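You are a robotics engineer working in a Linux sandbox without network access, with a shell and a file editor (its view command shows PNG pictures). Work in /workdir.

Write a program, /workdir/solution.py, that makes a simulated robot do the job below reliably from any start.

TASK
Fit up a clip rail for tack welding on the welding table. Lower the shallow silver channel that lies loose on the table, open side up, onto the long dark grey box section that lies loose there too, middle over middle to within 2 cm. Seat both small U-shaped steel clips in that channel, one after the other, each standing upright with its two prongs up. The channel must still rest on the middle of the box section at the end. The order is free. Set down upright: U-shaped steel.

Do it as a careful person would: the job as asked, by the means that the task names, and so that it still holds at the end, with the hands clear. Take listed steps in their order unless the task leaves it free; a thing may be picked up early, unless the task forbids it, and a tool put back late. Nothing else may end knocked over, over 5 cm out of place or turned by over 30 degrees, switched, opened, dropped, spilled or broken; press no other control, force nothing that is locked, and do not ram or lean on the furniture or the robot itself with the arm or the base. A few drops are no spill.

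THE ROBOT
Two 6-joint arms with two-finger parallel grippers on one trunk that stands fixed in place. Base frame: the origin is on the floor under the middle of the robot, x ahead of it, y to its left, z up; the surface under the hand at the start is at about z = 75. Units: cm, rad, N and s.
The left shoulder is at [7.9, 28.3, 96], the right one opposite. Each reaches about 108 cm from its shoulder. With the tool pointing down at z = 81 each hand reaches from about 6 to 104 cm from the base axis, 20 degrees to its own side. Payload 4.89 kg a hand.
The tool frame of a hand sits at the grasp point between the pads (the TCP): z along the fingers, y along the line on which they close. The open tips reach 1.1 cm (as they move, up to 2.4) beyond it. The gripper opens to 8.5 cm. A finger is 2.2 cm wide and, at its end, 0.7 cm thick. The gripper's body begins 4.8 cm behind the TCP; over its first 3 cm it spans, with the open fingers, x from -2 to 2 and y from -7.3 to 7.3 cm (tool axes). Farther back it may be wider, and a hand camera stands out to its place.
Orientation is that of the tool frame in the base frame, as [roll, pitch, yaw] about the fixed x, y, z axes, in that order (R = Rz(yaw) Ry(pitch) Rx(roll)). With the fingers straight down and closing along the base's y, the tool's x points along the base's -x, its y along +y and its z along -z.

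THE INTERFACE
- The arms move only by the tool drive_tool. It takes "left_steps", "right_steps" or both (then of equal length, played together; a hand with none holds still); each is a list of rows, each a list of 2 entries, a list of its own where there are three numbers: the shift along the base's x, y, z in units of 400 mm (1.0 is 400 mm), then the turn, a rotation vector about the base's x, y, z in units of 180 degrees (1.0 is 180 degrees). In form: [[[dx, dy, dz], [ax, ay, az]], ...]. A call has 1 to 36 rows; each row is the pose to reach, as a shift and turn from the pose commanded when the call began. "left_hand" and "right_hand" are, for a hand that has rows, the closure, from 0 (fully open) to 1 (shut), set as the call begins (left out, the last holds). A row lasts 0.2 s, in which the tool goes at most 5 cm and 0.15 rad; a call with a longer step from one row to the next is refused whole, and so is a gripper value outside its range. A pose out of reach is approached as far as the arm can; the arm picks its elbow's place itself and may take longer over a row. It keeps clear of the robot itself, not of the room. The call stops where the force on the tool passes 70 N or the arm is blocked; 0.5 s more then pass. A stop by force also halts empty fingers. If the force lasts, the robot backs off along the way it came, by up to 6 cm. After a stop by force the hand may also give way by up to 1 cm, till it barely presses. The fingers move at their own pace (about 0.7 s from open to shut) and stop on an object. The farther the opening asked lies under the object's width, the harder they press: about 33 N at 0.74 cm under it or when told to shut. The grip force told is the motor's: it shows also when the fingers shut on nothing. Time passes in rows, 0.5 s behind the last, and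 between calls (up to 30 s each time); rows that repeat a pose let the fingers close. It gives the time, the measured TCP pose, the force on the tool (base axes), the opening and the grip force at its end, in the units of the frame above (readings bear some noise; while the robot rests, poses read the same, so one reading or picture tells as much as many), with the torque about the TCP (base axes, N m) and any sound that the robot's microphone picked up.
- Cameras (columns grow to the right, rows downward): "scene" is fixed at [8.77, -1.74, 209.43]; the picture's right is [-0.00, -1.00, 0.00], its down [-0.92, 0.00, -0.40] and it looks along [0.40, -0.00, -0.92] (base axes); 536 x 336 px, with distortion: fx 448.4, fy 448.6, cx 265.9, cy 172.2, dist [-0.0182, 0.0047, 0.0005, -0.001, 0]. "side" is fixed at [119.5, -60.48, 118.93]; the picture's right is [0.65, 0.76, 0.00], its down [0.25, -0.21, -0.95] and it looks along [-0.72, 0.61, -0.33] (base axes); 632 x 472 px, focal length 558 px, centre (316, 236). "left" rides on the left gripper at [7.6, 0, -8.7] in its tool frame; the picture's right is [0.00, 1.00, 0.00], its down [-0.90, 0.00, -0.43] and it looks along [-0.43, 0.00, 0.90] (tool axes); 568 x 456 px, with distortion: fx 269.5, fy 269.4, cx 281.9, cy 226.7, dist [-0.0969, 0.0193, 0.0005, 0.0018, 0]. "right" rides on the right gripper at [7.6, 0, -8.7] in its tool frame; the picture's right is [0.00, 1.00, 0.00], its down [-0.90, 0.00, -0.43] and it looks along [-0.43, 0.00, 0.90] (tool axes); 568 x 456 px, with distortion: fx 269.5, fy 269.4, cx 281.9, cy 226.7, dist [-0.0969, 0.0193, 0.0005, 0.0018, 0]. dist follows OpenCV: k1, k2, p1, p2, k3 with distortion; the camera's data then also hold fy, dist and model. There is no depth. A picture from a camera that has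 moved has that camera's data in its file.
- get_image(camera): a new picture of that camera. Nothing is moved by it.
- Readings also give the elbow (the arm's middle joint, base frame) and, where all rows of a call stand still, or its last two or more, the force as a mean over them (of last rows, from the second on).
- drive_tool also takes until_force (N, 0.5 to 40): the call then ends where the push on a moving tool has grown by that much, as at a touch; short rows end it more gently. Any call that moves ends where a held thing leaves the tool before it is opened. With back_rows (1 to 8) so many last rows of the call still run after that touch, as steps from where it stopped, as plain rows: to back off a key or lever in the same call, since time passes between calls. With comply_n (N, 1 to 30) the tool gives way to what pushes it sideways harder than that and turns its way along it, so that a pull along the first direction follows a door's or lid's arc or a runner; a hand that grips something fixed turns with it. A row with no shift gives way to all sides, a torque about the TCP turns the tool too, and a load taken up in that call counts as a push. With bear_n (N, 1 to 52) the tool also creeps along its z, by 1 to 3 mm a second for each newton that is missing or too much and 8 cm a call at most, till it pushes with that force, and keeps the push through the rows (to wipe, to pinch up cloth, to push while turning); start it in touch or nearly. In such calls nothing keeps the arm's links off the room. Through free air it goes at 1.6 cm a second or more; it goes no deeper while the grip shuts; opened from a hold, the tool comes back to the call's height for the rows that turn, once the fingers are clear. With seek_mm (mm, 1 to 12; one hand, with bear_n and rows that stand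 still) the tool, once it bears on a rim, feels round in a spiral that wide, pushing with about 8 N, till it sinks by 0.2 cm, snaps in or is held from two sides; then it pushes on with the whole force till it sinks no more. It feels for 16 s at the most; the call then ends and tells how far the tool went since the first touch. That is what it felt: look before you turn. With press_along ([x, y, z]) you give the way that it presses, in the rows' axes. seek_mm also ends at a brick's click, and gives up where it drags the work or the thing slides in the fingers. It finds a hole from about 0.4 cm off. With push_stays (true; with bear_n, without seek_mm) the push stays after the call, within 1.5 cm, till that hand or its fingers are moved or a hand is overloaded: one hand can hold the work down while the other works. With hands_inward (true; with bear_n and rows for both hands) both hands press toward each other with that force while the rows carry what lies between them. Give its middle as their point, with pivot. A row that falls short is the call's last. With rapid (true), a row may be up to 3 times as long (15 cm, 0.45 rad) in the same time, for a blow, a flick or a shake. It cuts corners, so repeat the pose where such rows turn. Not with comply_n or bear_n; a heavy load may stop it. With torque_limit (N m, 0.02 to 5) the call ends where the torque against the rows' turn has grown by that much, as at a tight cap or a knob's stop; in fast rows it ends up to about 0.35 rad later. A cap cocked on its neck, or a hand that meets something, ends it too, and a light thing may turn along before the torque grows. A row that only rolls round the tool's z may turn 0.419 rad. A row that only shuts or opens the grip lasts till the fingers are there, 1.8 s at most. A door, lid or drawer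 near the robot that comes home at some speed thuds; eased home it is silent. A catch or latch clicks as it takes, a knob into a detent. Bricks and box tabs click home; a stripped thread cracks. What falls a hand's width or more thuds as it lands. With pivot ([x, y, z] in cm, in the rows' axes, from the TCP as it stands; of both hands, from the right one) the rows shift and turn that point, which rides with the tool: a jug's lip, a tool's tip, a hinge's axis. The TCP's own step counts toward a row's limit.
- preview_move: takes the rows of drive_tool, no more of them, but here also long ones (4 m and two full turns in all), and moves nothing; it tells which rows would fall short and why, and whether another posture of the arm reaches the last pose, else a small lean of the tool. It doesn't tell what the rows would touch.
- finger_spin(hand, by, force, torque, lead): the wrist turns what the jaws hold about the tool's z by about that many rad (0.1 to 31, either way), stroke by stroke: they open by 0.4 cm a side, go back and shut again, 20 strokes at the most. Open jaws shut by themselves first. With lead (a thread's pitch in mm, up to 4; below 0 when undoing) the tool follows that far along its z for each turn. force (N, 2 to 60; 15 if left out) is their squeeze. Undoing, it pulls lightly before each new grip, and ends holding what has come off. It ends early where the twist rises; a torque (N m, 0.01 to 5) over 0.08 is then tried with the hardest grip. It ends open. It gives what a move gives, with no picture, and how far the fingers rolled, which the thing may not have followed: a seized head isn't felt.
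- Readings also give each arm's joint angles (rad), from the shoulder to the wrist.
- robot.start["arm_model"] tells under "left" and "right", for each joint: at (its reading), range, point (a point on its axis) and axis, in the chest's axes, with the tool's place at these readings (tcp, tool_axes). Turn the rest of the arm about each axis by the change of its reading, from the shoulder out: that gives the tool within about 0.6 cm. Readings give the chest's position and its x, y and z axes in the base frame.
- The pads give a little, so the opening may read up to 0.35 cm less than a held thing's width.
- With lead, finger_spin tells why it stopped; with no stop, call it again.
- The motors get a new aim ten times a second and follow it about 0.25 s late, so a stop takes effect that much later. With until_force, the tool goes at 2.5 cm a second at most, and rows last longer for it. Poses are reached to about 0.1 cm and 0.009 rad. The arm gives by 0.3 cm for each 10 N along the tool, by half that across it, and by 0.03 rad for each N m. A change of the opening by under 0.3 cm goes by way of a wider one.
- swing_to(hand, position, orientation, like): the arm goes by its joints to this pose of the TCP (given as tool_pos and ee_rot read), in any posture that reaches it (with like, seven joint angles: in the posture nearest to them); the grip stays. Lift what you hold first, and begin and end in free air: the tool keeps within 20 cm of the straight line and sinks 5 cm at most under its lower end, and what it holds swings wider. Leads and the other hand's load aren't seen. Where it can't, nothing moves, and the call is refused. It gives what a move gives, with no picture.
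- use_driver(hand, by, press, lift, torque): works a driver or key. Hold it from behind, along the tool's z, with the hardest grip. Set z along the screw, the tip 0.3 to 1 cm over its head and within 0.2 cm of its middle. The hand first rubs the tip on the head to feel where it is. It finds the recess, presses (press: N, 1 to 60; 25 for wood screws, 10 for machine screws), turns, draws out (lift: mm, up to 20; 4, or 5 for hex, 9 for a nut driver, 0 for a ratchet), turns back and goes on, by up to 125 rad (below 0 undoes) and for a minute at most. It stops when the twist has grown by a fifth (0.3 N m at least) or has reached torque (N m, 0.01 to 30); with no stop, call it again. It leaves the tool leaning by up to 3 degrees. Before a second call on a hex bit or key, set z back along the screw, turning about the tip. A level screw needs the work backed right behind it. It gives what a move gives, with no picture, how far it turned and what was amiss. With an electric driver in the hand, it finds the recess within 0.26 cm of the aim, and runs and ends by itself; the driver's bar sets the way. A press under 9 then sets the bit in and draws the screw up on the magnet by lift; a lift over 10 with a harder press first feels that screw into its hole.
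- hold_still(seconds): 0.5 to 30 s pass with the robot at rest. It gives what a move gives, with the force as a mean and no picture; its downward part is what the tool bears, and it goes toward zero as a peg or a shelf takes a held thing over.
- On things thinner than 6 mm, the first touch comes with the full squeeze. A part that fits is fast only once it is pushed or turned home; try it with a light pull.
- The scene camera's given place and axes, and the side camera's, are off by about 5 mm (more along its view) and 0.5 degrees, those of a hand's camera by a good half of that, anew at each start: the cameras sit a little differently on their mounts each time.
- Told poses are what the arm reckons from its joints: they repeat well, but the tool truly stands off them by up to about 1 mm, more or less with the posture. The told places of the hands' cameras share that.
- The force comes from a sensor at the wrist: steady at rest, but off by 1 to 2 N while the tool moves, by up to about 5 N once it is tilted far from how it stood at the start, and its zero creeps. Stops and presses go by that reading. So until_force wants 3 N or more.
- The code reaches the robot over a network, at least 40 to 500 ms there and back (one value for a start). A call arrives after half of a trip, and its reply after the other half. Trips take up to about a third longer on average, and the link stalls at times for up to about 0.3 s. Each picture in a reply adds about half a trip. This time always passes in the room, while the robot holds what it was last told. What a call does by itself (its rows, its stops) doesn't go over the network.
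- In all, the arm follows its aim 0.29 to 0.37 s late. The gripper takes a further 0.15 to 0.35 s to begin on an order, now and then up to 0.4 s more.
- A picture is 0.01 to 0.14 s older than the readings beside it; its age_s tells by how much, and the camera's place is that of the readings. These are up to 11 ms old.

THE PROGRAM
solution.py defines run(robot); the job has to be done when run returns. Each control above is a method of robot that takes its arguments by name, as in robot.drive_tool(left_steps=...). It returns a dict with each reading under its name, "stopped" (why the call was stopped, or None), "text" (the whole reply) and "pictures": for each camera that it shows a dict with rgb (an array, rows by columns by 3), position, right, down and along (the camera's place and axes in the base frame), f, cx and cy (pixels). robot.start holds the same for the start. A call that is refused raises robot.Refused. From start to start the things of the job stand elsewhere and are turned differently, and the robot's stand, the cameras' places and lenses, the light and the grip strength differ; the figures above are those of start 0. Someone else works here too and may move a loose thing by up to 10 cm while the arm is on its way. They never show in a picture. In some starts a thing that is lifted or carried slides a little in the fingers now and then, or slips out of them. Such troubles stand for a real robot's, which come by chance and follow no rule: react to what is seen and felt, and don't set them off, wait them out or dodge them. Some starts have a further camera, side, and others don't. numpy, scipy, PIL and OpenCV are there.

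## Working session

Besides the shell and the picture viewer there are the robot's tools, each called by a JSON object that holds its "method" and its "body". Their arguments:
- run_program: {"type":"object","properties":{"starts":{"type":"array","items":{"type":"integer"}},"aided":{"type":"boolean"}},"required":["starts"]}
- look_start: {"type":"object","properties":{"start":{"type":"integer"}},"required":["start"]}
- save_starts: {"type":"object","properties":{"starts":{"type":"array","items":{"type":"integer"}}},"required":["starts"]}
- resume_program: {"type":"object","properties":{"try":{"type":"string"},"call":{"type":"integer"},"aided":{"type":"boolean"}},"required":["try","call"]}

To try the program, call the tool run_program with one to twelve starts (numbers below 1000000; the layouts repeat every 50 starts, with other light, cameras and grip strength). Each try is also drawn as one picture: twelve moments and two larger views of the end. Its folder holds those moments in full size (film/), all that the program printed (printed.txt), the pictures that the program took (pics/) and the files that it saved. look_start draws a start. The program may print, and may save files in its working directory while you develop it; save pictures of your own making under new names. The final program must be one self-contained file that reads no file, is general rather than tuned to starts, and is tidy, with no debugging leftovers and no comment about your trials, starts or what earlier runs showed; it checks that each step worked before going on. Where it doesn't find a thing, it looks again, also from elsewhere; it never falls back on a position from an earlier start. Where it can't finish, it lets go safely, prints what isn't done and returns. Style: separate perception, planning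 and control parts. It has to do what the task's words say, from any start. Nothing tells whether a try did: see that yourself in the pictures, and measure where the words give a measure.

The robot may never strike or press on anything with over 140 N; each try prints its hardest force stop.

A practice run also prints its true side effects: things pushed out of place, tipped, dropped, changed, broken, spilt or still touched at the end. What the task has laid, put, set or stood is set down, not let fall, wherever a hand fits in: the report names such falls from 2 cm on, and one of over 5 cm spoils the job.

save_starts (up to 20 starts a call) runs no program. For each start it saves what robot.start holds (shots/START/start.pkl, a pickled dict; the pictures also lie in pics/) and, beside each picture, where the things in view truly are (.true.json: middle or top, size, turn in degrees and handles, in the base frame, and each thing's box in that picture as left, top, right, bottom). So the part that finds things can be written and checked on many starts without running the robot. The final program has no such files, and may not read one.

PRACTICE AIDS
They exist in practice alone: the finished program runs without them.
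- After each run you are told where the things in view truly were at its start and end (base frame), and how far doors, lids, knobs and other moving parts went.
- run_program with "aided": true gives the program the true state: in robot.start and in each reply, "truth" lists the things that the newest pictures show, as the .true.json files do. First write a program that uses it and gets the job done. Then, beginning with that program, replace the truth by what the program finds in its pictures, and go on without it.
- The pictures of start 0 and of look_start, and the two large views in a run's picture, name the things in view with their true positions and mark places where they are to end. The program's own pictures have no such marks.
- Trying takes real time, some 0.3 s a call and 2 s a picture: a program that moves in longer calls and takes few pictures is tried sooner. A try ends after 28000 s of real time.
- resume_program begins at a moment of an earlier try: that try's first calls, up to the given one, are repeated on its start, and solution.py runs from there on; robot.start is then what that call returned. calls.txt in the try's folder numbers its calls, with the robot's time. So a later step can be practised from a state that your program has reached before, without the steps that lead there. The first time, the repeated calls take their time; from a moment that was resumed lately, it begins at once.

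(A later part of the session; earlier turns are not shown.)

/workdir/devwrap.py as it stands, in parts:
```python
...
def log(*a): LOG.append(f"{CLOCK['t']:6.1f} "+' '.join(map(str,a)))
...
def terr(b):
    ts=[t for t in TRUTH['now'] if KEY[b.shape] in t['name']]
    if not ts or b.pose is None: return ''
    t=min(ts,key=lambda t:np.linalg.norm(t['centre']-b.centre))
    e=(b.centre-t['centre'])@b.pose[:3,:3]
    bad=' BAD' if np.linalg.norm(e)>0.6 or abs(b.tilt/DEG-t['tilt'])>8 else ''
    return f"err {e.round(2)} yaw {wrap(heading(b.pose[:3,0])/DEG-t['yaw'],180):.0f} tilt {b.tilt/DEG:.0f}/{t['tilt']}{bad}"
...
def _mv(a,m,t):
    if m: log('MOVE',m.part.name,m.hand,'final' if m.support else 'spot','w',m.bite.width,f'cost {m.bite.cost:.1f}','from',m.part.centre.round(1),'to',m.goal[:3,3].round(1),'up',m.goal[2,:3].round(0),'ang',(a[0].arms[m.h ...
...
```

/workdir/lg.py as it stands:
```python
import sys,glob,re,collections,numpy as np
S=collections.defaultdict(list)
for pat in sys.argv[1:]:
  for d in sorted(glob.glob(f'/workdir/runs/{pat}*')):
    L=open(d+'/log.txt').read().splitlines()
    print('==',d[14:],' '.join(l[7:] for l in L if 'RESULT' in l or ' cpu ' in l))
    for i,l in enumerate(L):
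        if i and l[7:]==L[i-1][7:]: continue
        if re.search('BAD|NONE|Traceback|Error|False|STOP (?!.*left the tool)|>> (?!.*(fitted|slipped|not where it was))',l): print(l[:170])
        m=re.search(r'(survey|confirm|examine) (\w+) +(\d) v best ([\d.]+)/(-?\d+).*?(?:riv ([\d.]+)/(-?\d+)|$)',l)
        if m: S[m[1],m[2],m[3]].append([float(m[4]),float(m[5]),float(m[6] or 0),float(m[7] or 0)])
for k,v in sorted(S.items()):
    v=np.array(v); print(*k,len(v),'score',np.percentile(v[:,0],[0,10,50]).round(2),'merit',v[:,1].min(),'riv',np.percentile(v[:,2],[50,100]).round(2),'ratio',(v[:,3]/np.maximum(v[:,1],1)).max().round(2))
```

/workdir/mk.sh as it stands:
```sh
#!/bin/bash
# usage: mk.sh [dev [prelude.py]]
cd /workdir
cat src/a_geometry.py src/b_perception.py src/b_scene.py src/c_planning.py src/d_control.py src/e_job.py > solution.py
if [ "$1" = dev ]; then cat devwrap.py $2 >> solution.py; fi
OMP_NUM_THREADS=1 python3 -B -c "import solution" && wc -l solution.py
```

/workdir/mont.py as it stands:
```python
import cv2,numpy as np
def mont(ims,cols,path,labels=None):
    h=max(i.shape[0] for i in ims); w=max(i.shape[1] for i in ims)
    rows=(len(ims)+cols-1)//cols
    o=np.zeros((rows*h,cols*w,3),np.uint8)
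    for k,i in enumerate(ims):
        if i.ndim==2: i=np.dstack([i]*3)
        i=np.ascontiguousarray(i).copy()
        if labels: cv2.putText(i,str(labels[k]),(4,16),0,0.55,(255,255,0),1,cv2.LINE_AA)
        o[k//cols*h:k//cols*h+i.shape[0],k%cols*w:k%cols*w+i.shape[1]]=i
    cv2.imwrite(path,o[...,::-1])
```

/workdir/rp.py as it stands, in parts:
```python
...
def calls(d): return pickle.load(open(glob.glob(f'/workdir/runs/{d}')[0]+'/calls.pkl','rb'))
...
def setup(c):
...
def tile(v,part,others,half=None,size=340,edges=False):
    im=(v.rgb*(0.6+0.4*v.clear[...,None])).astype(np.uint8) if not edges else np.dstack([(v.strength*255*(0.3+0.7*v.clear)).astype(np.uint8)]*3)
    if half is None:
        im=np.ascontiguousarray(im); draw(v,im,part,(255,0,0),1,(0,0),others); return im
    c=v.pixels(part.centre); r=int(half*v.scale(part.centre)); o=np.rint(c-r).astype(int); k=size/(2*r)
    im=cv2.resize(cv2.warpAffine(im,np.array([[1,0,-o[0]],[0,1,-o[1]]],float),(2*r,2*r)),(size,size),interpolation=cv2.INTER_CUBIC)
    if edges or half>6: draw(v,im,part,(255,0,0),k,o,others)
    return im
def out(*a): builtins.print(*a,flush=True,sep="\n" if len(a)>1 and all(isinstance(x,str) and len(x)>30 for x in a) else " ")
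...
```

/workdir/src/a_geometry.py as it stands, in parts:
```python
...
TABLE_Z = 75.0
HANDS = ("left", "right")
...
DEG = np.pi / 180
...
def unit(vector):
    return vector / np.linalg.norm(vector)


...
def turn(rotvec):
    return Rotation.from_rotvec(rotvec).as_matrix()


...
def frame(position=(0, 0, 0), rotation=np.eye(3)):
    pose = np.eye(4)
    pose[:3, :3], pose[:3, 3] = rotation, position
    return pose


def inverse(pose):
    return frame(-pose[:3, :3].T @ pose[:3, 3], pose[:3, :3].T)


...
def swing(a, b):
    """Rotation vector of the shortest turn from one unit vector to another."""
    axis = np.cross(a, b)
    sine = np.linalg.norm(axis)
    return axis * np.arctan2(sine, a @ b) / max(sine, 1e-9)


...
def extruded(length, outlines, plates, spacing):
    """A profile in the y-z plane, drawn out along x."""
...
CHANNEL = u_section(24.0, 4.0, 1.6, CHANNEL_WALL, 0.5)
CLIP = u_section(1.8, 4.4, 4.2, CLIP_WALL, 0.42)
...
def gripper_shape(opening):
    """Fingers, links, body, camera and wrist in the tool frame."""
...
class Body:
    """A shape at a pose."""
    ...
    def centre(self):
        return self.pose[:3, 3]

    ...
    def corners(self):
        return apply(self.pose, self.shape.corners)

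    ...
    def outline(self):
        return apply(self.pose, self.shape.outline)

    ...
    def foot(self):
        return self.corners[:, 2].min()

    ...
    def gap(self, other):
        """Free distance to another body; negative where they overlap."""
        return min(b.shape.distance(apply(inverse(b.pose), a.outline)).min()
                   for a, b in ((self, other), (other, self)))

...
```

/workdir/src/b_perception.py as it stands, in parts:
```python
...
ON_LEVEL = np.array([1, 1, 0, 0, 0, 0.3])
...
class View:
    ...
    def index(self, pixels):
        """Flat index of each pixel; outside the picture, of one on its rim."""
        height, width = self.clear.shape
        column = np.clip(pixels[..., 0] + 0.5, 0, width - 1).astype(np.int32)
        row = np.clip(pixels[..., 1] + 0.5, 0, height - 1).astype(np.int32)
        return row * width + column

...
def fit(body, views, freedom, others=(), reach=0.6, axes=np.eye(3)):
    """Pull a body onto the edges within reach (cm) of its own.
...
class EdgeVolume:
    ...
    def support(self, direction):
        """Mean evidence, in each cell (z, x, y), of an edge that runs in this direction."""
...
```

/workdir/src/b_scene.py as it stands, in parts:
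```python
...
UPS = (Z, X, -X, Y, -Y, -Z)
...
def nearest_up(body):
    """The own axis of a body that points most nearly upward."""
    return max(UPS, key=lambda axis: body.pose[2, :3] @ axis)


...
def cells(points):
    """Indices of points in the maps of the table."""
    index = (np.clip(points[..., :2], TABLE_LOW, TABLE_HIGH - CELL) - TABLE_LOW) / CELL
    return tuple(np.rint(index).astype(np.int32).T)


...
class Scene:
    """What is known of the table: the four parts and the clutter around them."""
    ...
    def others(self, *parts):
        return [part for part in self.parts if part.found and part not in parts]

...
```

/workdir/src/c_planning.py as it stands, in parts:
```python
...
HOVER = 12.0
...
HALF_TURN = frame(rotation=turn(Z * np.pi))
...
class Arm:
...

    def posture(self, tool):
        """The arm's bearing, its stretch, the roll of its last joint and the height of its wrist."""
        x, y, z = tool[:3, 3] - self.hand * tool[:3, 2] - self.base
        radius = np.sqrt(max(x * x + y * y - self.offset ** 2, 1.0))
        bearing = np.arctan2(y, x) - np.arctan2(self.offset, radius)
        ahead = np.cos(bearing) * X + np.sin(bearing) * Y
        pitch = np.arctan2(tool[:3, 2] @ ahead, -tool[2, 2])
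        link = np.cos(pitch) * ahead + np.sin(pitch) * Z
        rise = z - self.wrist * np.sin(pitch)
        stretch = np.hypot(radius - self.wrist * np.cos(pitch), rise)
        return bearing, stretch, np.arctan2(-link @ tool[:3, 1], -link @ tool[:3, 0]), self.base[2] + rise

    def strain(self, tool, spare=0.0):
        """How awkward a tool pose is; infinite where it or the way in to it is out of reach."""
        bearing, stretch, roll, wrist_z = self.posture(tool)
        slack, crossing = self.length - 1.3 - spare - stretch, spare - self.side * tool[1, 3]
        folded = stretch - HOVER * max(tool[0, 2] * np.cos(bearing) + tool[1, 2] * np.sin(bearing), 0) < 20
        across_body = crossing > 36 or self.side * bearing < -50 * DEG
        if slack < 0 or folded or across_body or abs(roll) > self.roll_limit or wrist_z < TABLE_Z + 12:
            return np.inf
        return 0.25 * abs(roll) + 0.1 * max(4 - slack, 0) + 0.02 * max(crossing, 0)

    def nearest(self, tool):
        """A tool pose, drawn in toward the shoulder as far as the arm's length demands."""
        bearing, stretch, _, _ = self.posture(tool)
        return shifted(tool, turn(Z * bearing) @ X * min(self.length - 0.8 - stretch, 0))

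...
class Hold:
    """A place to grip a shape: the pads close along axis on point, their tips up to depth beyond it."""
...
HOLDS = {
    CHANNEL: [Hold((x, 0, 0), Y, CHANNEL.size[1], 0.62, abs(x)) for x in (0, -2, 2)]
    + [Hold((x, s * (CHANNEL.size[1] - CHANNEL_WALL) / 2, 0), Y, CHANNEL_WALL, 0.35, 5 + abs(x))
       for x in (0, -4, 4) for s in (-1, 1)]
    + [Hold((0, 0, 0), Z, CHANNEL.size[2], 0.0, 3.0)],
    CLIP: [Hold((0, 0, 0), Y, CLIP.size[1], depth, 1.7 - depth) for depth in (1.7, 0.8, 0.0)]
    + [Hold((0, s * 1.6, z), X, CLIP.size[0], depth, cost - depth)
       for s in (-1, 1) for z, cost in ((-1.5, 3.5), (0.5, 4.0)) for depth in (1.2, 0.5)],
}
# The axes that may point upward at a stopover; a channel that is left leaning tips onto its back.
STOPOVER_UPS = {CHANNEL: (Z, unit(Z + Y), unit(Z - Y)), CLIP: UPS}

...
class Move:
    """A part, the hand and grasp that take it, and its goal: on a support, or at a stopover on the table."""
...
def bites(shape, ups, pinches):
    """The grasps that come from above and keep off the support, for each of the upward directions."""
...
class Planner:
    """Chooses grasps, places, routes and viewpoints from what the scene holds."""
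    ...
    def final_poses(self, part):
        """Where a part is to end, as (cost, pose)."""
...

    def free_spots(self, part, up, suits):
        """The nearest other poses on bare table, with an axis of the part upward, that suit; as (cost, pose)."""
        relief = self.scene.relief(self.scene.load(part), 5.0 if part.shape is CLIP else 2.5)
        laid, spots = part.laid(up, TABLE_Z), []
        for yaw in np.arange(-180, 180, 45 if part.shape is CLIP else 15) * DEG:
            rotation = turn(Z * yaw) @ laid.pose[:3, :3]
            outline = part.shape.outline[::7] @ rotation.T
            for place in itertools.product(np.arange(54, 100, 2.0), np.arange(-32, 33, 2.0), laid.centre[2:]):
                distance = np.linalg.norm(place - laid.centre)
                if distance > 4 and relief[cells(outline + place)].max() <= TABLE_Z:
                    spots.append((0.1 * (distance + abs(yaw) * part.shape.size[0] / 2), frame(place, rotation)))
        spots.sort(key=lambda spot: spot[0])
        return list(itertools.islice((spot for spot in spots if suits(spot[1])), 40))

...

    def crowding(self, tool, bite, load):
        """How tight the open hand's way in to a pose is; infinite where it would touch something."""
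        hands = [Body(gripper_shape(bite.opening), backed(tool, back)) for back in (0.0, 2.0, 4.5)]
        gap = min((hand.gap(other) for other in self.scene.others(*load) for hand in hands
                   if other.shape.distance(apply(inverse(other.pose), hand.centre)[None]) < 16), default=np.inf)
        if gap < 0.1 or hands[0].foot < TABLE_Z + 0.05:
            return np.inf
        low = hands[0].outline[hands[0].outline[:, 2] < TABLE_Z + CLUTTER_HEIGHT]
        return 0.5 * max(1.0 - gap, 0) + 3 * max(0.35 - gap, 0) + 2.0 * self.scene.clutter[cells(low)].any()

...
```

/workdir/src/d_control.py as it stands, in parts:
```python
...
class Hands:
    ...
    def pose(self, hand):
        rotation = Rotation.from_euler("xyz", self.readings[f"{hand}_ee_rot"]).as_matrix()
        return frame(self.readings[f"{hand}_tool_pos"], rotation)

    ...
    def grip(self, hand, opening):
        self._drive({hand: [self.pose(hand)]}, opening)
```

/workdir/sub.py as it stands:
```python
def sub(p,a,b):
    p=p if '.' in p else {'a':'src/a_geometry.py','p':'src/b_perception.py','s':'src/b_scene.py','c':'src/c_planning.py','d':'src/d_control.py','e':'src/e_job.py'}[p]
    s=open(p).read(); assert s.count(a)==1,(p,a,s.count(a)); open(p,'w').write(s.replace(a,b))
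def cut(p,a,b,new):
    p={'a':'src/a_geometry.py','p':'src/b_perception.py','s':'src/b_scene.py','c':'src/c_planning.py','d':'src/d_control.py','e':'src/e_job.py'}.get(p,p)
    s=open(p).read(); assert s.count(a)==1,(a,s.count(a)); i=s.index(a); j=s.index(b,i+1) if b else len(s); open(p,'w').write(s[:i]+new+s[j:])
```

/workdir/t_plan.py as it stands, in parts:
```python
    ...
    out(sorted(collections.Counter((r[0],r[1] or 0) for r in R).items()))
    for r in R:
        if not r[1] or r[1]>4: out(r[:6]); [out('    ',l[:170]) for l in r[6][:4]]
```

```bash
cd /workdir && export OMP_NUM_THREADS=1 && cp -r src v/src_019 && python3 - <<'E'
from sub import *
cut('c',"    def posture(self, tool):","    def nearest(self, tool):",'''    def posture(self, tool):
        """The arm's bearing, its stretch, the roll of its last joint and its wrist's height, for one pose or many."""
        x, y, z = (tool[..., :3, 3] - self.hand * tool[..., :3, 2] - self.base).T
        radius = np.sqrt(np.maximum(x * x + y * y - self.offset ** 2, 1.0))
        bearing = np.arctan2(y, x) - np.arctan2(self.offset, radius)
        ahead, up = np.cos(bearing) * tool[..., 0, :3].T + np.sin(bearing) * tool[..., 1, :3].T, tool[..., 2, :3].T
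        pitch = np.arctan2(ahead[2], -up[2])
        link = np.cos(pitch) * ahead + np.sin(pitch) * up
        rise = z - self.wrist * np.sin(pitch)
        stretch = np.hypot(radius - self.wrist * np.cos(pitch), rise)
        return bearing, stretch, np.arctan2(-link[1], -link[0]), self.base[2] + rise

    def strain(self, tool, spare=0.0):
        """How awkward tool poses are; infinite where they or the way in to them are out of reach."""
        bearing, stretch, roll, wrist_z = self.posture(tool)
        slack, crossing = self.length - 1.3 - stretch, -self.side * tool[..., 1, 3]
        outward = np.maximum(tool[..., 0, 2] * np.cos(bearing) + tool[..., 1, 2] * np.sin(bearing), 0)
        margins = (slack, stretch - HOVER * outward - 20, 36 - crossing, 50 + self.side * bearing / DEG,
                   (self.roll_limit - abs(roll)) / (3 * DEG), wrist_z - TABLE_Z - 12)
        strain = 0.25 * abs(roll) + 0.1 * np.maximum(4 - slack, 0) + 0.02 * np.maximum(crossing, 0)
        return np.where(np.min(margins, axis=0) > spare, strain, np.inf)

''')
cut('c',"    def free_spots(self, part, up, suits):","    def crowding(self",'''    def free_spots(self, part, up):
        """Other poses on bare table with an axis of the part upward, as (cost, pose)."""
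        margin, spacing, step = (5.0, 4.0, 45 * DEG) if part.shape is CLIP else (2.5, 2.0, 15 * DEG)
        relief, laid, spots = self.scene.relief(self.scene.load(part), margin), part.laid(up, TABLE_Z), []
        places = np.array(list(itertools.product(np.arange(54, 100, spacing), np.arange(-32, 33, spacing),
                                                 laid.centre[2:])))
        places = places[np.linalg.norm(places - laid.centre, axis=1) > 4]
        for yaw in np.arange(-np.pi, np.pi - step / 2, step):
            rotation = turn(Z * yaw) @ laid.pose[:3, :3]
            heights = relief[cells(places[:, None] + part.shape.outline[::7] @ rotation.T)].max(0)
            spots += [(0.1 * np.linalg.norm(place - laid.centre) + 0.05 * abs(yaw) * part.shape.size[0],
                       frame(place, rotation)) for place in places[heights <= TABLE_Z]]
        return spots

    def next_move(self, part):
        """The move that brings a part to its end, or else one step nearer to that."""
        return self.final_move(part, self.grips(part, Z, pinches=False)) or self.stopover(part) or self.clearing(part)

    def final_move(self, part, grips):
        move = self.best_move(part, self.final_poses(part), grips)
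        if move:
            move.support = self.scene.box if part.shape is CHANNEL else self.scene.channel
        return move

    def stopover(self, part):
        """A move that leaves a part upright, or else partly turned over, where a hand can take it on."""
        for up in STOPOVER_UPS[part.shape]:
            grips = self.grips(part, up)
            move = grips and self.best_move(part, self.free_spots(part, up), grips, self.onward_grips(part, up))
            if move:
                return move
        return None

    def clearing(self, part):
        """A move that takes a clip out of the way of a part or of the box section."""
        for clip in self.scene.clips:
            if clip is not part and clip.found and min(clip.gap(part), clip.gap(self.scene.box)) < 4:
                up = nearest_up(clip)
                move = self.best_move(clip, self.free_spots(clip, up), self.grips(clip, up))
                if move:
                    return move
        return None

    def diverted(self, move, may_finish):
        """Another goal for a part in the hand: on its support where that is now, or else on a free spot."""
        part, grips = move.part, [(0.0, move.hand, move.bite)]
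        final = may_finish and move.support and move.support.found and self.final_move(part, grips)
        return final or self.best_move(part, self.free_spots(part, move.goal[2, :3]), grips) or move

    def grips(self, part, up, pinches=True):
        """The ways to take a part where it lies, for setting it down with an axis up; as (cost, hand, bite)."""
        grips, load = [], self.scene.load(part)
        for bite in bites(part.shape, (part.pose[2, :3], up), pinches):
            tool = part.pose @ bite.take
            efforts = {hand: self.effort(hand, tool, bite) for hand in HANDS}
            if min(efforts.values()) < np.inf:
                cost = bite.cost + self.crowding(tool, bite, load)
                cost += 2 * sum(np.linalg.norm((tool - failed) * (1, 1, 1, 0.3)) < 0.5 for failed in self.failed_takes)
                grips += [(cost + effort, hand, bite) for hand, effort in efforts.items() if cost + effort < np.inf]
        return sorted(grips, key=lambda grip: grip[0])[:150]

    def onward_grips(self, part, up):
        """The best few ways to take a part on from a stopover: to its end if it is upright, else to a better one."""
        if up[2] > 0:
            ups, goals, further = (Z, Z), self.final_poses(part), None
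        else:
            ups = (up, X if up[2] < 0 else Z)
            goals, further = self.free_spots(part, ups[1]), self.onward_grips(part, ups[1])
        grips = []
        for bite, hand in itertools.product(bites(part.shape, ups, pinches=False), HANDS):
            if grips and bite.cost > grips[0][0] + 0.1:
                break
            if self.best_move(part, goals, [(0.0, hand, bite)], further):
                grips.append((bite.cost, hand, bite))
        return grips

    def best_move(self, part, goals, grips, onward=None):
        """The cheapest pairing of a grip and a goal with reach and room for it, and for an onward grip if given."""
        if not goals or not grips or onward == []:
            return None
        goal_costs, poses = map(np.array, zip(*goals))
        if onward:
            first = Body(part.shape, poses[0])
            rests = poses @ inverse(first.pose) @ (first if first.lies_flat else first.laid(Z, TABLE_Z)).pose
            retakes = np.array([self.effort(hand, rests @ bite.take, bite, spare=1.5) for _, hand, bite in onward])
            goal_costs = goal_costs + retakes.min(0)
        costs = np.zeros((len(grips), len(poses)))
        for row, (cost, hand, bite) in zip(costs, grips):
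            arm, puts = self.arms[hand], poses @ bite.held
            rolling = abs(arm.posture(puts)[2] - arm.posture(part.pose @ bite.take)[2])
            row += cost + goal_costs + self.effort(hand, puts, bite) + 0.2 * rolling
        least, best, load = np.inf, None, self.scene.load(part)
        for i, j in zip(*np.unravel_index(np.argsort(costs, axis=None)[:4000], costs.shape)):
            if costs[i, j] >= least:
                break
            move = Move(part, *grips[i][1:], poses[j])
            cost = costs[i, j] + self.crowding(move.put, move.bite, load)
            if onward and cost < least:
                bite = onward[retakes[:, j].argmin()][2]
                cost += 2 * self.crowding(rests[j] @ bite.take, bite, load)
            if cost < least:
                least, best = cost, move
        return best

    def effort(self, hand, tool, bite, spare=0.0):
        """The arm's strain at tool poses; infinite where the open hand would touch the table."""
        feet = tool[..., 2, 3] + (tool[..., 2, :3] @ gripper_shape(bite.opening).corners.T).min(-1)
        return np.where(feet > TABLE_Z + 0.05, self.arms[hand].strain(tool, spare), np.inf)

''')
sub('c',"        if gap < 0.1 or hands[0].foot < TABLE_Z + 0.05:","        if gap < 0.1:")
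E
python3 - <<'E'
import re
s=open('/workdir/t_plan.py').read()
i=s.index("    for r in R:\n        if not r[1]")
s=s[:i]+'''    pickle.dump(R,open('v/plan.pkl','wb'))
    out('max time',max(float(l.split()[-1][:-1]) for r in R for l in r[6]))
    for r in [r for r in R if not r[1] or r[1]>4][:25]: out(r[0],r[1],r[2],r[3],'gap',r[4],len(r[6]))
'''
open('/workdir/t_plan.py','w').write(s)
E
time python3 t_plan.py 012 014 015_start2 015_start3 019
```

```text
[(((-1, 0, 0), 0), 10), (((-1, 0, 0), 1), 19), (((-1, 0, 0), 2), 14), (((-1, 0, 0), 3), 1), (((-1, 0, 0), 4), 1), (((0, -1, 0), 0), 4), (((0, -1, 0), 1), 5), (((0, -1, 0), 2), 3), (((0, 0, -1), 0), 13), (((0, 0, 1), 0), 5), (((0, 0, 1), 1), 17), (((0, 1, 0), 0), 3), (((0, 1, 0), 1), 6), (((0, 1, 0), 2), 3), (((1, 0, 0), 0), 11), (((1, 0, 0), 1), 10), (((1, 0, 0), 2), 7)]
max time 2.4
(1, 0, 0) None 012_start12 0 gap 30.9 0
(1, 0, 0) None 012_start12 1 gap 3.4 0
(-1, 0, 0) None 012_start12 2 gap 0.3 0
(-1, 0, 0) None 012_start12 3 gap 27.9 0
(0, 0, -1) None 012_start12 4 gap 9.6 0
(-1, 0, 0) None 012_start12 5 gap 22.6 0
(0, -1, 0) None 012_start13 0 gap 6.6 0
(0, 0, -1) None 012_start13 1 gap 4.8 0
(0, -1, 0) None 012_start13 2 gap 4.7 0
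(0, 0, -1) None 012_start13 3 gap 4.7 0
(-1, 0, 0) None 012_start13 4 gap 3.8 0
(0, 1, 0) None 012_start13 5 gap 3.5 0
(0, -1, 0) None 012_start14 0 gap 2.6 0
(0, 1, 0) None 012_start14 1 gap 10.2 0
(0, 0, 1) None 012_start14 2 gap 1.3 0
(1, 0, 0) None 012_start14 3 gap 1.0 0
(0, -1, 0) None 012_start14 4 gap 3.8 0
(0, 1, 0) None 012_start14 5 gap 19.8 0
(-1, 0, 0) None 012_start16 0 gap 2.0 1
(-1, 0, 0) None 012_start17 0 gap 0.4 0
(1, 0, 0) None 012_start17 1 gap 26.4 0
(1, 0, 0) None 012_start17 2 gap 1.3 0
(0, 0, 1) None 012_start17 3 gap 0.6 0
(-1, 0, 0) None 012_start17 4 gap 14.8 0
(0, 0, 1) None 012_start17 5 gap 2.4 0
real	0m51.073s
user	1m39.832s
sys	0m0.709s
```

```bash
cd /workdir && export OMP_NUM_THREADS=1 && cat > v/dbg.py <<'E'
import sys; sys.path.insert(0,'/workdir')
from rp import *
start=pickle.load(open('/workdir/shots/29/start.pkl','rb'))
c=calls('012_start12')[-1]
sc=Scene(); sc.clutter=c['clutter']
for p,(pose,f) in zip(sc.parts,c['state']): p.pose,p.found=pose,True
P=Planner(start,sc); part=sc.clips[1]
part.pose=frame((55,-22,0)); part.pose=part.laid(X,TABLE_Z).pose
for up in UPS:
    sp=P.free_spots(part,up); g=P.grips(part,up)
    out(up,len(sp),len(g),len(P.onward_grips(part,up)),bool(P.best_move(part,sp,g)))
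sp=np.array([p for _,p in P.free_spots(part,Z)])
for cst,h,b in P.grips(part,Z)[:8]:
    T=sp@b.held
    out(round(b.cost,2),b.width,h,T[0][:3,2].round(2),T[0][:3,0].round(2),Body(gripper_shape(b.opening),T[0]).foot.round(2),np.isfinite(P.arms[h].strain(T)).sum())
E
python3 v/dbg.py
```

```text
[0. 0. 1.] 801 3 0 True
[1. 0. 0.] 708 42 0 True
[-1. -0. -0.] 708 0 0 False
[0. 1. 0.] 804 0 0 False
[-0. -1. -0.] 802 0 0 False
[-0. -0. -1.] 802 12 0 True
1.57 4.4 right [ 0.87  0.   -0.5 ] [0.5  0.   0.87] 76.24 196
2.47 4.4 right [ 0.87  0.   -0.5 ] [0.5  0.   0.87] 76.24 196
3.27 4.4 right [ 0.87  0.   -0.5 ] [0.5  0.   0.87] 76.33 195
```

```bash
cd /workdir && export OMP_NUM_THREADS=1 && cat >> v/dbg.py <<'E'
for p in sc.parts: out(p.name,p.centre.round(1),round(p.tilt/DEG))
out(len(P.final_poses(part)))
for cst,g in P.final_poses(part):
    b=bites(CLIP,(Z,Z),False)[0]; T=g@b.held
    out(g[:3,3].round(1),[float(P.effort(h,T,b).round(2)) for h in HANDS],P.crowding(T,b,[part]))
E
python3 v/dbg.py | tail -14
```

```text
channel [74.8 -6.9 75.8] 180
clip [52.7  3.6 77.1] 0
clip [ 55.  -22.   75.9] 90
10
[73.9 -2.5 74.2] [inf, inf] 0.20000000000000573
[73.9 -2.5 74.2] [inf, inf] 0.20000000000000573
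[ 75.8 -11.3  74.2] [inf, inf] 0.20000000000000573
[ 75.8 -11.3  74.2] [inf, inf] 0.20000000000000573
[73.2  0.6 74.2] [inf, inf] 0.20000000000000573
[73.2  0.6 74.2] [inf, inf] 0.20000000000000573
[ 76.5 -14.4  74.2] [inf, inf] 0.20000000000000573
[ 76.5 -14.4  74.2] [inf, inf] 0.20000000000000573
[74.8 -6.9 74.2] [inf, inf] 0.20000000000000573
[74.8 -6.9 74.2] [inf, inf] 0.20000000000000573
```

```bash
cd /workdir && export OMP_NUM_THREADS=1 && python3 - <<'E'
from sub import *
sub('t_plan.py',"        P=Planner(start,sc); part=sc.clips[1]\n","""        P=Planner(start,sc); part=sc.clips[1]
        sc.channel.pose=P.final_poses(sc.channel)[0][1]; part.found=False
        sc.clips[0].pose=P.final_poses(sc.clips[0])[rng.choice([0,2])][1]; part.found=True
""")
E
time python3 t_plan.py 012 014 015_start2 015_start3 019
```

```text
[(((-1, 0, 0), 0), 7), (((-1, 0, 0), 1), 20), (((-1, 0, 0), 2), 12), (((0, -1, 0), 0), 1), (((0, -1, 0), 1), 9), (((0, -1, 0), 2), 2), (((0, 0, -1), 0), 18), (((0, 0, 1), 1), 15), (((0, 1, 0), 1), 10), (((0, 1, 0), 2), 1), (((1, 0, 0), 0), 14), (((1, 0, 0), 1), 13), (((1, 0, 0), 2), 10)]
max time 2.8
(0, 0, -1) None 012_start12 0 gap 0.4 1
(1, 0, 0) None 012_start12 2 gap 0.5 1
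(1, 0, 0) None 012_start13 4 gap 1.1 1
(0, 0, -1) None 012_start14 4 gap 3.5 1
(-1, 0, 0) None 012_start16 0 gap 2.0 1
(0, -1, 0) None 012_start16 1 gap 0.3 1
(1, 0, 0) None 012_start16 3 gap 1.2 1
(1, 0, 0) None 012_start17 4 gap 1.5 1
(0, 0, -1) None 012_start18 1 gap 29.5 1
(-1, 0, 0) None 012_start18 2 gap 1.6 1
(0, 0, -1) None 012_start18 3 gap 1.8 1
(0, 0, -1) None 014_start19 0 gap 0.3 1
(-1, 0, 0) None 014_start19 3 gap 0.9 1
(0, 0, -1) None 014_start21 1 gap 3.2 1
(0, 0, -1) None 014_start21 2 gap 2.5 1
(1, 0, 0) None 014_start22 0 gap 0.5 1
(1, 0, 0) None 014_start22 2 gap 0.9 1
(-1, 0, 0) None 014_start22 3 gap 3.3 1
(-1, 0, 0) None 014_start22 5 gap 1.9 1
(-1, 0, 0) None 014_start24 0 gap 1.2 1
(1, 0, 0) None 014_start24 2 gap 0.6 1
(1, 0, 0) None 014_start24 5 gap 1.2 1
(0, 0, -1) None 014_start25 0 gap 5.7 1
(1, 0, 0) None 014_start25 1 gap 3.1 1
(-1, 0, 0) None 014_start25 2 gap 1.6 1
real	1m3.110s
user	2m2.340s
sys	0m0.863s
```

```bash
cd /workdir && export OMP_NUM_THREADS=1 && python3 - <<'E'
from sub import *
sub('a',"""    axis = np.cross(a, b)
    sine = np.linalg.norm(axis)
    return axis * np.arctan2(sine, a @ b) / max(sine, 1e-9)
""","""    return unit(np.cross(a, b + (1e-7, 2e-7, 3e-7))) * np.arccos(np.clip(a @ b, -1, 1))
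""")
sub('c',"""       for s in (-1, 1) for z, cost in ((-1.5, 3.5), (0.5, 4.0)) for depth in (1.2, 0.5)],
""","""       for s in (-1, 1) for z, cost in ((-1.5, 3.5), (0.5, 4.0)) for depth in (1.2, 0.5)]
    + [Hold((0, 0, s * 1.3), Y, CLIP.size[1], 0.8, 1.5) for s in (-1, 1)]
    + [Hold((0, s * 1.7, 0), Z, CLIP.size[2], 0.8, 3.0) for s in (-1, 1)],
""")
E
time python3 t_plan.py 012 014 015_start2 015_start3 019
```

```text
[(((-1, 0, 0), 1), 21), (((-1, 0, 0), 2), 18), (((0, -1, 0), 1), 9), (((0, -1, 0), 2), 3), (((0, 0, -1), 2), 16), (((0, 0, -1), 3), 2), (((0, 0, 1), 1), 15), (((0, 1, 0), 1), 10), (((0, 1, 0), 2), 1), (((1, 0, 0), 0), 1), (((1, 0, 0), 1), 17), (((1, 0, 0), 2), 19)]
max time 1.3
(1, 0, 0) None 012_start12 2 gap 0.5 1
real	0m30.809s
user	0m58.541s
sys	0m0.545s
```

```bash
cd /workdir && export OMP_NUM_THREADS=1 && N=20 python3 t_plan.py 012 014 015_start2 015_start3 019 | cut -c1-420; cat > turns.py <<'E'

# practice only: lay the clips down in other attitudes first
def PRELUDE(job):
    script={0:[(X,None),(X,Z),(-Z,None)],1:[(Y,None),(Y,Z)]}
    nm=Planner.next_move; allh=list(HOLDS[CLIP])
    def forced(self,part):
        if part.shape is CLIP and script[self.scene.clips.index(part)]:
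            up,axis=script[self.scene.clips.index(part)].pop(0)
            if axis is not None: HOLDS[CLIP]=[h for h in allh if h.axis@axis>0.9]; up=nearest_up(part)
            m=self.best_move(part,self.free_spots(part,up),self.grips(part,up)); HOLDS[CLIP]=allh
            log('FORCED',up,axis,bool(m))
            if m: _mv([self],m,0); return m
        return nm(self,part)
    Planner.next_move=forced
def print(*a): log('>>',*a)
E
./mk.sh dev turns.py
```

```text
[(((-1, 0, 0), 0), 4), (((-1, 0, 0), 1), 70), (((-1, 0, 0), 2), 64), (((-1, 0, 0), 3), 1), (((0, -1, 0), 1), 23), (((0, -1, 0), 2), 12), (((0, 0, -1), 2), 51), (((0, 0, -1), 3), 2), (((0, 0, 1), 1), 53), (((0, 1, 0), 1), 37), (((0, 1, 0), 2), 12), (((1, 0, 0), 0), 1), (((1, 0, 0), 1), 58), (((1, 0, 0), 2), 51), (((1, 0, 0), 3), 1)]
max time 1.2
(1, 0, 0) None 012_start12 2 gap 0.5 1
(-1, 0, 0) None 015_start29 9 gap 1.4 1
(-1, 0, 0) None 015_start29 17 gap 1.5 1
(-1, 0, 0) None 019_start29 9 gap 1.4 1
(-1, 0, 0) None 019_start29 17 gap 1.5 1
1622 solution.py
```

{"method": "run_program", "body": {"starts": [32,33,34], "aided": true}}

```text
start 32: the program ran to its end; ended at 399 s after 174 calls; force stops 0; side effects: none; picture: runs/020_start32/film.png
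truly, at the start (base frame, cm): 240 mm steel channel middle [98.1, -2.1, 75.8], turned -90.0 degrees; 300 mm box section offcut middle [65.8, -10.7, 77.0], turned 120.0 degrees; u-shaped spacer middle [65.9, 19.1, 77.1], turned 43.0 degrees; u-shaped spacer middle [55.1, -37.3, 77.1], turned 76.0 degrees; tube handle middle [78.4, -43.5, 76.4], turned -148.0 degrees; locking pliers middle [91.9, 30.7, 75.8], turned 167.0 degrees
truly, at the end (base frame, cm): 240 mm steel channel middle [65.8, -10.7, 79.8], turned -60.0 degrees; 300 mm box section offcut middle [65.8, -10.7, 77.0], turned 120.0 degrees; u-shaped spacer middle [63.6, -6.9, 81.4], turned -150.0 degrees; u-shaped spacer middle [68.0, -14.7, 81.4], turned 29.0 degrees; locking pliers middle [91.9, 30.7, 75.8], turned 167.0 degrees; locking pliers lever middle [94.0, 31.0, 75.8], turned to 0.0 degrees (shut 0.0, open 30.0); tube handle middle [78.4, -43.5, 76.4], turned -148.0 degrees
truly, parts that move: locking pliers lever turns from 0 (shut) to 30 (open) degrees: 0 at the start, 0 to 0 on the way, 0 at the end; locking pliers lever turns from 0 (shut) to 30 (open) degrees: 0 at the start, 0 to 0 on the way, 0 at the end; locking pliers lever turns from 0 (shut) to 30 (open) degrees: 0 at the start, 0 to 0 on the way, 0 at the end; locking pliers lever turns from 0 (shut) to 30 (open) degrees: 0 at the start, 0 to 0 on the way, 0 at the end; tube tote handle turns from 0 (shut) to 95 (open) degrees: 0 at the start, 0 to 0 on the way, 0 at the end; locking pliers lever turns from 0 (shut) to 30 (open) degrees: 0 at the start, 0 to 0 on the way, 0 at the end

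start 33: the program ran to its end; ended at 337 s after 174 calls; force stops 0; side effects: none; picture: runs/020_start33/film.png
truly, at the start (base frame, cm): 240 mm steel channel middle [74.2, 12.6, 75.8], turned -90.0 degrees; 300 mm box section offcut middle [81.0, -9.5, 77.0], turned -22.0 degrees; u-shaped spacer middle [56.6, -0.1, 77.1], turned 70.0 degrees; u-shaped spacer middle [53.5, -24.6, 77.1], turned -179.0 degrees; tube handle middle [78.3, -38.6, 76.4], turned -148.0 degrees
truly, at the end (base frame, cm): 240 mm steel channel middle [80.4, -9.4, 79.8], turned 158.0 degrees; 300 mm box section offcut middle [81.0, -9.5, 77.0], turned -22.0 degrees; u-shaped spacer middle [84.5, -11.4, 81.4], turned -112.0 degrees; u-shaped spacer middle [76.1, -7.6, 81.4], turned -112.0 degrees; tube handle middle [78.3, -38.6, 76.4], turned -148.0 degrees; locking pliers middle [92.0, 35.7, 75.8], turned 167.0 degrees; locking pliers lever middle [94.0, 35.9, 75.8], turned to 0.0 degrees (shut 0.0, open 30.0)
truly, parts that move: locking pliers lever turns from 0 (shut) to 30 (open) degrees: 0 at the start, 0 to 0 on the way, 0 at the end; locking pliers lever turns from 0 (shut) to 30 (open) degrees: 0 at the start, 0 to 0 on the way, 0 at the end; locking pliers lever turns from 0 (shut) to 30 (open) degrees: 0 at the start, 0 to 0 on the way, 0 at the end; locking pliers lever turns from 0 (shut) to 30 (open) degrees: 0 at the start, 0 to 0 on the way, 0 at the end; tube tote handle turns from 0 (shut) to 95 (open) degrees: 0 at the start, 0 to 0 on the way, 0 at the end

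start 34: the program ran to its end; ended at 370 s after 190 calls; force stops 0; side effects: none; picture: runs/020_start34/film.png
truly, at the start (base frame, cm): 240 mm steel channel middle [104.5, -16.8, 75.8], turned -90.0 degrees; 300 mm box section offcut middle [82.1, -10.9, 77.0], turned -139.0 degrees; u-shaped spacer middle [52.5, 19.5, 77.1], turned 137.0 degrees; u-shaped spacer middle [51.6, -5.2, 77.1], turned 57.0 degrees; tube handle middle [83.3, -38.6, 76.4], turned -148.0 degrees; locking pliers middle [97.0, 35.7, 75.8], turned 167.0 degrees; locking pliers lever middle [99.0, 35.9, 75.8], turned to 0.0 degrees (shut 0.0, open 30.0)
truly, at the end (base frame, cm): 240 mm steel channel middle [82.2, -10.9, 79.8], turned -139.0 degrees; 300 mm box section offcut middle [82.1, -10.9, 77.0], turned -139.0 degrees; u-shaped spacer middle [78.7, -13.9, 81.4], turned 130.0 degrees; u-shaped spacer middle [85.5, -7.9, 81.4], turned 130.0 degrees; tube handle middle [83.3, -38.6, 76.4], turned -148.0 degrees; locking pliers middle [97.0, 35.7, 75.8], turned 167.0 degrees; locking pliers lever middle [99.0, 35.9, 75.8], turned to 0.0 degrees (shut 0.0, open 30.0)
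truly, parts that move: locking pliers lever turns from 0 (shut) to 30 (open) degrees: 0 at the start, 0 to 0 on the way, 0 at the end; locking pliers lever turns from 0 (shut) to 30 (open) degrees: 0 at the start, 0 to 0 on the way, 0 at the end; locking pliers lever turns from 0 (shut) to 30 (open) degrees: 0 at the start, 0 to 0 on the way, 0 at the end; tube tote handle turns from 0 (shut) to 95 (open) degrees: 0 at the start, 0 to 0 on the way, 0 at the end
```

```bash
cd /workdir && export OMP_NUM_THREADS=1 && python3 lg.py 020 | grep -v score; grep -h "MOVE\|picked\|set_down\|>>" runs/020_start32/log.txt | cut -c1-120; ./mk.sh dev
```

```text
== 020_start32 RESULT OK [0.  0.  2.8] [-4.4 -0.   1.6] 0 [ 4.6 -0.1  1.6] 0 cpu 52 rss 482
 148.3 >> Looking again: the fingers did not get hold of the clip.
 196.4   15 confirm clip 1 v best 0.19/19 c0.30 exp riv 0.19/20 err [ 0.54 -0.05 -0.3 ] yaw 5 tilt 180/172 BAD
 226.0   18 confirm clip 1 v best 0.17/11 c0.24 exp riv 0.17/12 err [ 0.89  0.07 -0.3 ] yaw -12 tilt 180/172 BAD
 228.8   19 confirm clip 1 v best 0.14/-7 c0.29 (exp 0.13/-15 c0.30) riv 0.14/-5 err [ 1.67  0.06 -0.3 ] yaw -5 tilt 180/172 BAD
 260.4   21 confirm clip 1 v best 0.25/37 c0.31 exp riv 0.16/3 err [ 0.2   0.52 -0.3 ] yaw -6 tilt 180/172 BAD
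 345.2 FORCED [0. 1. 0.] None False
== 020_start33 RESULT OK [-0.6 -0.1  2.8] [-4.6  0.3  1.6] 0 [ 4.7 -0.1  1.6] 0 cpu 67 rss 483
 153.6   14 confirm clip 1 v best 0.13/-10 c0.24 exp riv 0.13/-10 err [ 0.54 -0.29 -0.3 ] yaw -5 tilt 180/172 BAD
 247.1   24 confirm clip 1 v best 0.39/180 c0.36 (exp 0.41/137 c0.51) riv 0.42/142 err [ 1.95 15.28  0.  ] yaw 75 tilt 0/0 BAD
 258.2 FORCED [0. 0. 1.] [0. 0. 1.] False
== 020_start34 RESULT OK [-0.1  0.1  2.8] [ 4.6 -0.   1.6] 0 [-4.5 -0.1  1.6] 0 cpu 37 rss 473
 164.0   14 confirm clip 1 v best 0.38/100 c0.39 (exp 0.19/19 c0.33) riv 0.26/51 err [11.13  5.82 -0.3 ] yaw -56 tilt 180/172 BAD
   9.0 MOVE channel right spot w 0.3 cost 5.8 from [98.1 -2.2 75.8] to [86.  -6.  75.8] up [0. 0. 1.] ang [ -0. -24.  90
  35.8   picked 0.4 30.9
  44.6   set_down True dz 0.29 err [0.2 0.2 0. ] yaw -0 tilt 0/0
  46.5 MOVE channel right final w 4.0 cost 0.0 from [86.  -6.  75.8] to [ 65.8 -10.7  79.8] up [0. 0. 1.] ang [ 0. -0. 9
  60.7   picked 4.0 33.6
  76.7   set_down True dz 0.00 err [0.01 0.04 0.  ] yaw -0 tilt 0/0
  91.0 MOVE clip left spot w 4.4 cost 1.6 from [66.  19.1 77.1] to [62.  20.  75.9] up [ 1. -0.  0.] ang [-41.  44.  43.
 116.0   picked 4.4 33.7
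 128.5   set_down True dz 0.18 err [0. 0. 0.] yaw 49 tilt 90/90
 130.3 MOVE clip left spot w 4.2 cost 3.0 from [62.  20.  75.9] to [58.  16.  75.9] up [ 1. -0.  0.] ang [  0.  -0. -92.
 148.3 >> Looking again: the fingers did not get hold of the clip.
 158.9 MOVE clip left spot w 4.4 cost 1.6 from [61.9 20.1 75.6] to [66.  20.  77.1] up [ 0. -0. -1.] ang [ 3. 45. -3.] [
 179.6   picked 4.4 33.6
 192.2   set_down True dz -0.01 err [-0.21 -0.09 -0.3 ] yaw 1 tilt 180/172
 194.0 MOVE clip left spot w 4.4 cost 1.6 from [66.  20.  77.1] to [66.  24.  75.9] up [ 1. -0. -0.] ang [ -3. -45.  -3.
 202.0 >> Looking again: the clip is not where it was.
 213.4 MOVE clip left spot w 4.4 cost 1.6 from [65.6 20.1 77.1] to [66.  16.  75.9] up [ 1. -0. -0.] ang [ -5. -45.  -6.
 231.6 >> Looking again: the clip is not where it was.
 243.4 MOVE clip right spot w 4.4 cost 1.6 from [65.6 20.  77.1] to [66.  16.  75.9] up [ 1. -0. -0.] ang [ -6. -45. 172
 270.4   picked 4.4 33.2
 286.5   set_down True dz 0.24 err [ 0.    0.02 -0.14] yaw 23 tilt 90/90
 288.3 MOVE clip left final w 4.4 cost 1.6 from [66.  16.  75.9] to [63.5 -6.8 81.4] up [ 0. -0.  1.] ang [-27.  36.  37
 308.3   picked 4.4 33.3
 323.9   set_down True dz 0.33 err [ 0.07  0.06 -0.  ] yaw -0 tilt 0/0
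 345.2 MOVE clip right final w 4.4 cost 0.0 from [ 54.9 -37.5  77.1] to [ 68.1 -14.6  81.4] up [-0.  0.  1.] ang [ 0. -0
 365.7   picked 4.4 33.5
 382.9   set_down True dz 0.01 err [ 0.11  0.02 -0.  ] yaw 1 tilt 0/0
 398.1 >> The clip rail is fitted up.
1607 solution.py
```

```bash
cd /workdir && export OMP_NUM_THREADS=1 && grep -h "w 4.2" -A4 runs/020_start3[34]/log.txt | grep -v confirm | cut -c1-110; grep "confirm clip\|examine clip" runs/020_start32/log.txt | cut -c1-60 | head -14; cat > v/crop.py <<'E'
import sys; sys.path.insert(0,'/workdir')
from rp import *
ims=[]
for a in sys.argv[1:]:
    d,i=a.split(':'); c=calls(d)[int(i)]; sc,V=setup(c)
    ims+=[tile(v,sc.parts[c['part']],[],4,330) for v in V]
mont(ims,4,'/workdir/v/rp.png')
E
python3 v/crop.py 020_start32:11 020_start32:12 020_start32:16 020_start32:17
```

```text
  96.1 MOVE clip left spot w 4.2 cost 3.0 from [58.  -4.  75.9] to [54.   0.  75.9] up [1. 0. 0.] ang [  0.  -
 112.4   picked 4.2 26.5
 120.5   set_down True dz 0.06 err [-0.    0.18 -0.09] yaw 48 tilt 90/90
--
 106.8 MOVE clip left spot w 4.2 cost 3.0 from [54.   0.  75.9] to [54.  -4.  75.9] up [ 1. -0.  0.] ang [  0.
 122.4   picked 4.2 37.4
 130.5   set_down True dz 0.05 err [ 0. -0. -0.] yaw -21 tilt 90/90
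--
 296.1 MOVE clip left spot w 4.2 cost 3.0 from [54.  24.  77.2] to [58.  24.  77.2] up [-0.  1.  0.] ang [  0.
 309.0   picked 4.0 36.1
 317.1   set_down True dz -0.03 err [ 0.08  0.   -0.21] yaw -0 tilt 90/90
 106.0   8 confirm clip 1 v best 0.45/136 c0.51 exp riv 0.17
 108.9   9 confirm clip 1 v best 0.39/149 c0.53 exp riv 0.15
 135.3   10 confirm clip 1 v best 0.33/92 c0.45 (exp 0.25/49
 138.1   11 confirm clip 1 v best 0.27/94 c0.48 exp riv 0.13
 158.9   12 examine clip 3 v best 0.38/287 c0.44 exp riv 0.1
 169.8   13 confirm clip 1 v best 0.40/114 c0.46 exp  err [-
 172.6   14 confirm clip 1 v best 0.33/123 c0.47 exp  err [-
 196.4   15 confirm clip 1 v best 0.19/19 c0.30 exp riv 0.19
 199.2   16 confirm clip 1 v best 0.12/-18 c0.33 exp riv 0.1
 213.4   17 examine clip 3 v best 0.27/123 c0.33 exp riv 0.2
 226.0   18 confirm clip 1 v best 0.17/11 c0.24 exp riv 0.17
 228.8   19 confirm clip 1 v best 0.14/-7 c0.29 (exp 0.13/-1
 243.4   20 examine clip 3 v best 0.28/135 c0.33 (exp 0.10/-
 260.4   21 confirm clip 1 v best 0.25/37 c0.31 exp riv 0.16
```

View /workdir/v/rp.png

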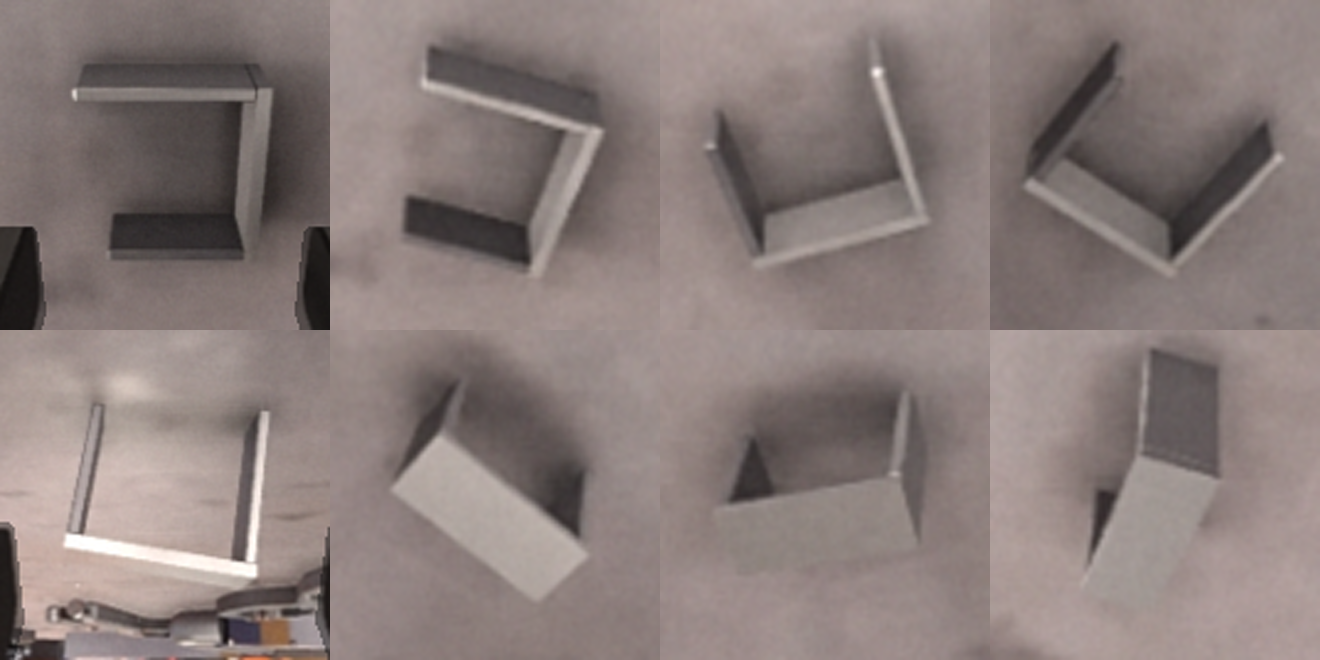

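```bash
cd /workdir && export OMP_NUM_THREADS=1 && cat > v/shape.py <<'E'
import sys; sys.path.insert(0,'/workdir')
from rp import *
def clip(L=1.8,W=4.4,short=3.6,wall=0.2,base=0.2,H=4.2):
    y,z=W/2,2.1
    o=[(y,-z),(y,H-z),(y-wall,H-z),(y-wall,base-z),(wall-y,base-z),(wall-y,short-z),(-y,short-z),(-y,-z)]
    return extruded(L,[o],[((-y,-z),(y,base-z)),((-y,-z),(wall-y,short-z)),((y-wall,-z),(y,H-z))],0.42)
S=[]
for d in ('020_start32','020_start33','020_start34','019_start29','019_start53','019_start60','019_start71'):
    n=0
    for c in calls(d):
        if c['name']=='examine' and c['part']>=2 and n<4:
            sc,V=setup(c); p=sc.parts[c['part']]
            if p.pose is not None and 'BAD' not in terr(p) and p.tilt<2: S.append((p.pose,V,sc.others(p),d)); n+=1
out(len(S))
def ev(**k):
    sh=clip(**k); R=[]
    for pose,V,oth,d in S:
        ms=sorted([fit(Body(sh,pose@f),V,ON_LEVEL,oth,reach=0.4) for f in (frame(),HALF_TURN)],key=lambda m:-m.score)
        R.append([ms[0].score,ms[0].coverage,ms[1].score,ms[1].coverage])
    out(k,np.mean(R,0).round(3),np.min(R,0).round(2))
for s in (4.2,3.9,3.75,3.6,3.45,3.3): ev(short=s)
for w in (0.12,0.25,0.3): ev(wall=w)
for w in (0.12,0.25,0.3,0.4): ev(base=w)
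for w in (1.6,1.7,1.9): ev(L=w)
E
python3 v/shape.py
```

```text
25
{'short': 4.2} [0.333 0.399 0.331 0.399] [0.27 0.35 0.27 0.35]
{'short': 3.9} [0.348 0.418 0.333 0.404] [0.27 0.37 0.27 0.35]
{'short': 3.75} [0.355 0.428 0.327 0.401] [0.27 0.37 0.26 0.35]
{'short': 3.6} [0.364 0.435 0.32  0.392] [0.27 0.38 0.25 0.34]
{'short': 3.45} [0.368 0.438 0.313 0.383] [0.29 0.38 0.24 0.33]
{'short': 3.3} [0.363 0.437 0.308 0.372] [0.28 0.38 0.24 0.32]
{'wall': 0.12} [0.359 0.438 0.313 0.391] [0.29 0.37 0.27 0.35]
{'wall': 0.25} [0.364 0.421 0.313 0.381] [0.29 0.37 0.26 0.32]
{'wall': 0.3} [0.357 0.414 0.307 0.373] [0.29 0.36 0.26 0.31]
{'base': 0.12} [0.36  0.43  0.322 0.395] [0.27 0.37 0.27 0.34]
{'base': 0.25} [0.366 0.437 0.319 0.391] [0.29 0.38 0.26 0.34]
{'base': 0.3} [0.369 0.439 0.32  0.39 ] [0.3  0.37 0.25 0.34]
{'base': 0.4} [0.367 0.439 0.315 0.388] [0.3  0.38 0.24 0.34]
{'L': 1.6} [0.339 0.433 0.293 0.389] [0.28 0.37 0.26 0.34]
{'L': 1.7} [0.361 0.438 0.316 0.393] [0.29 0.38 0.26 0.35]
{'L': 1.9} [0.345 0.425 0.304 0.386] [0.27 0.37 0.23 0.33]
```

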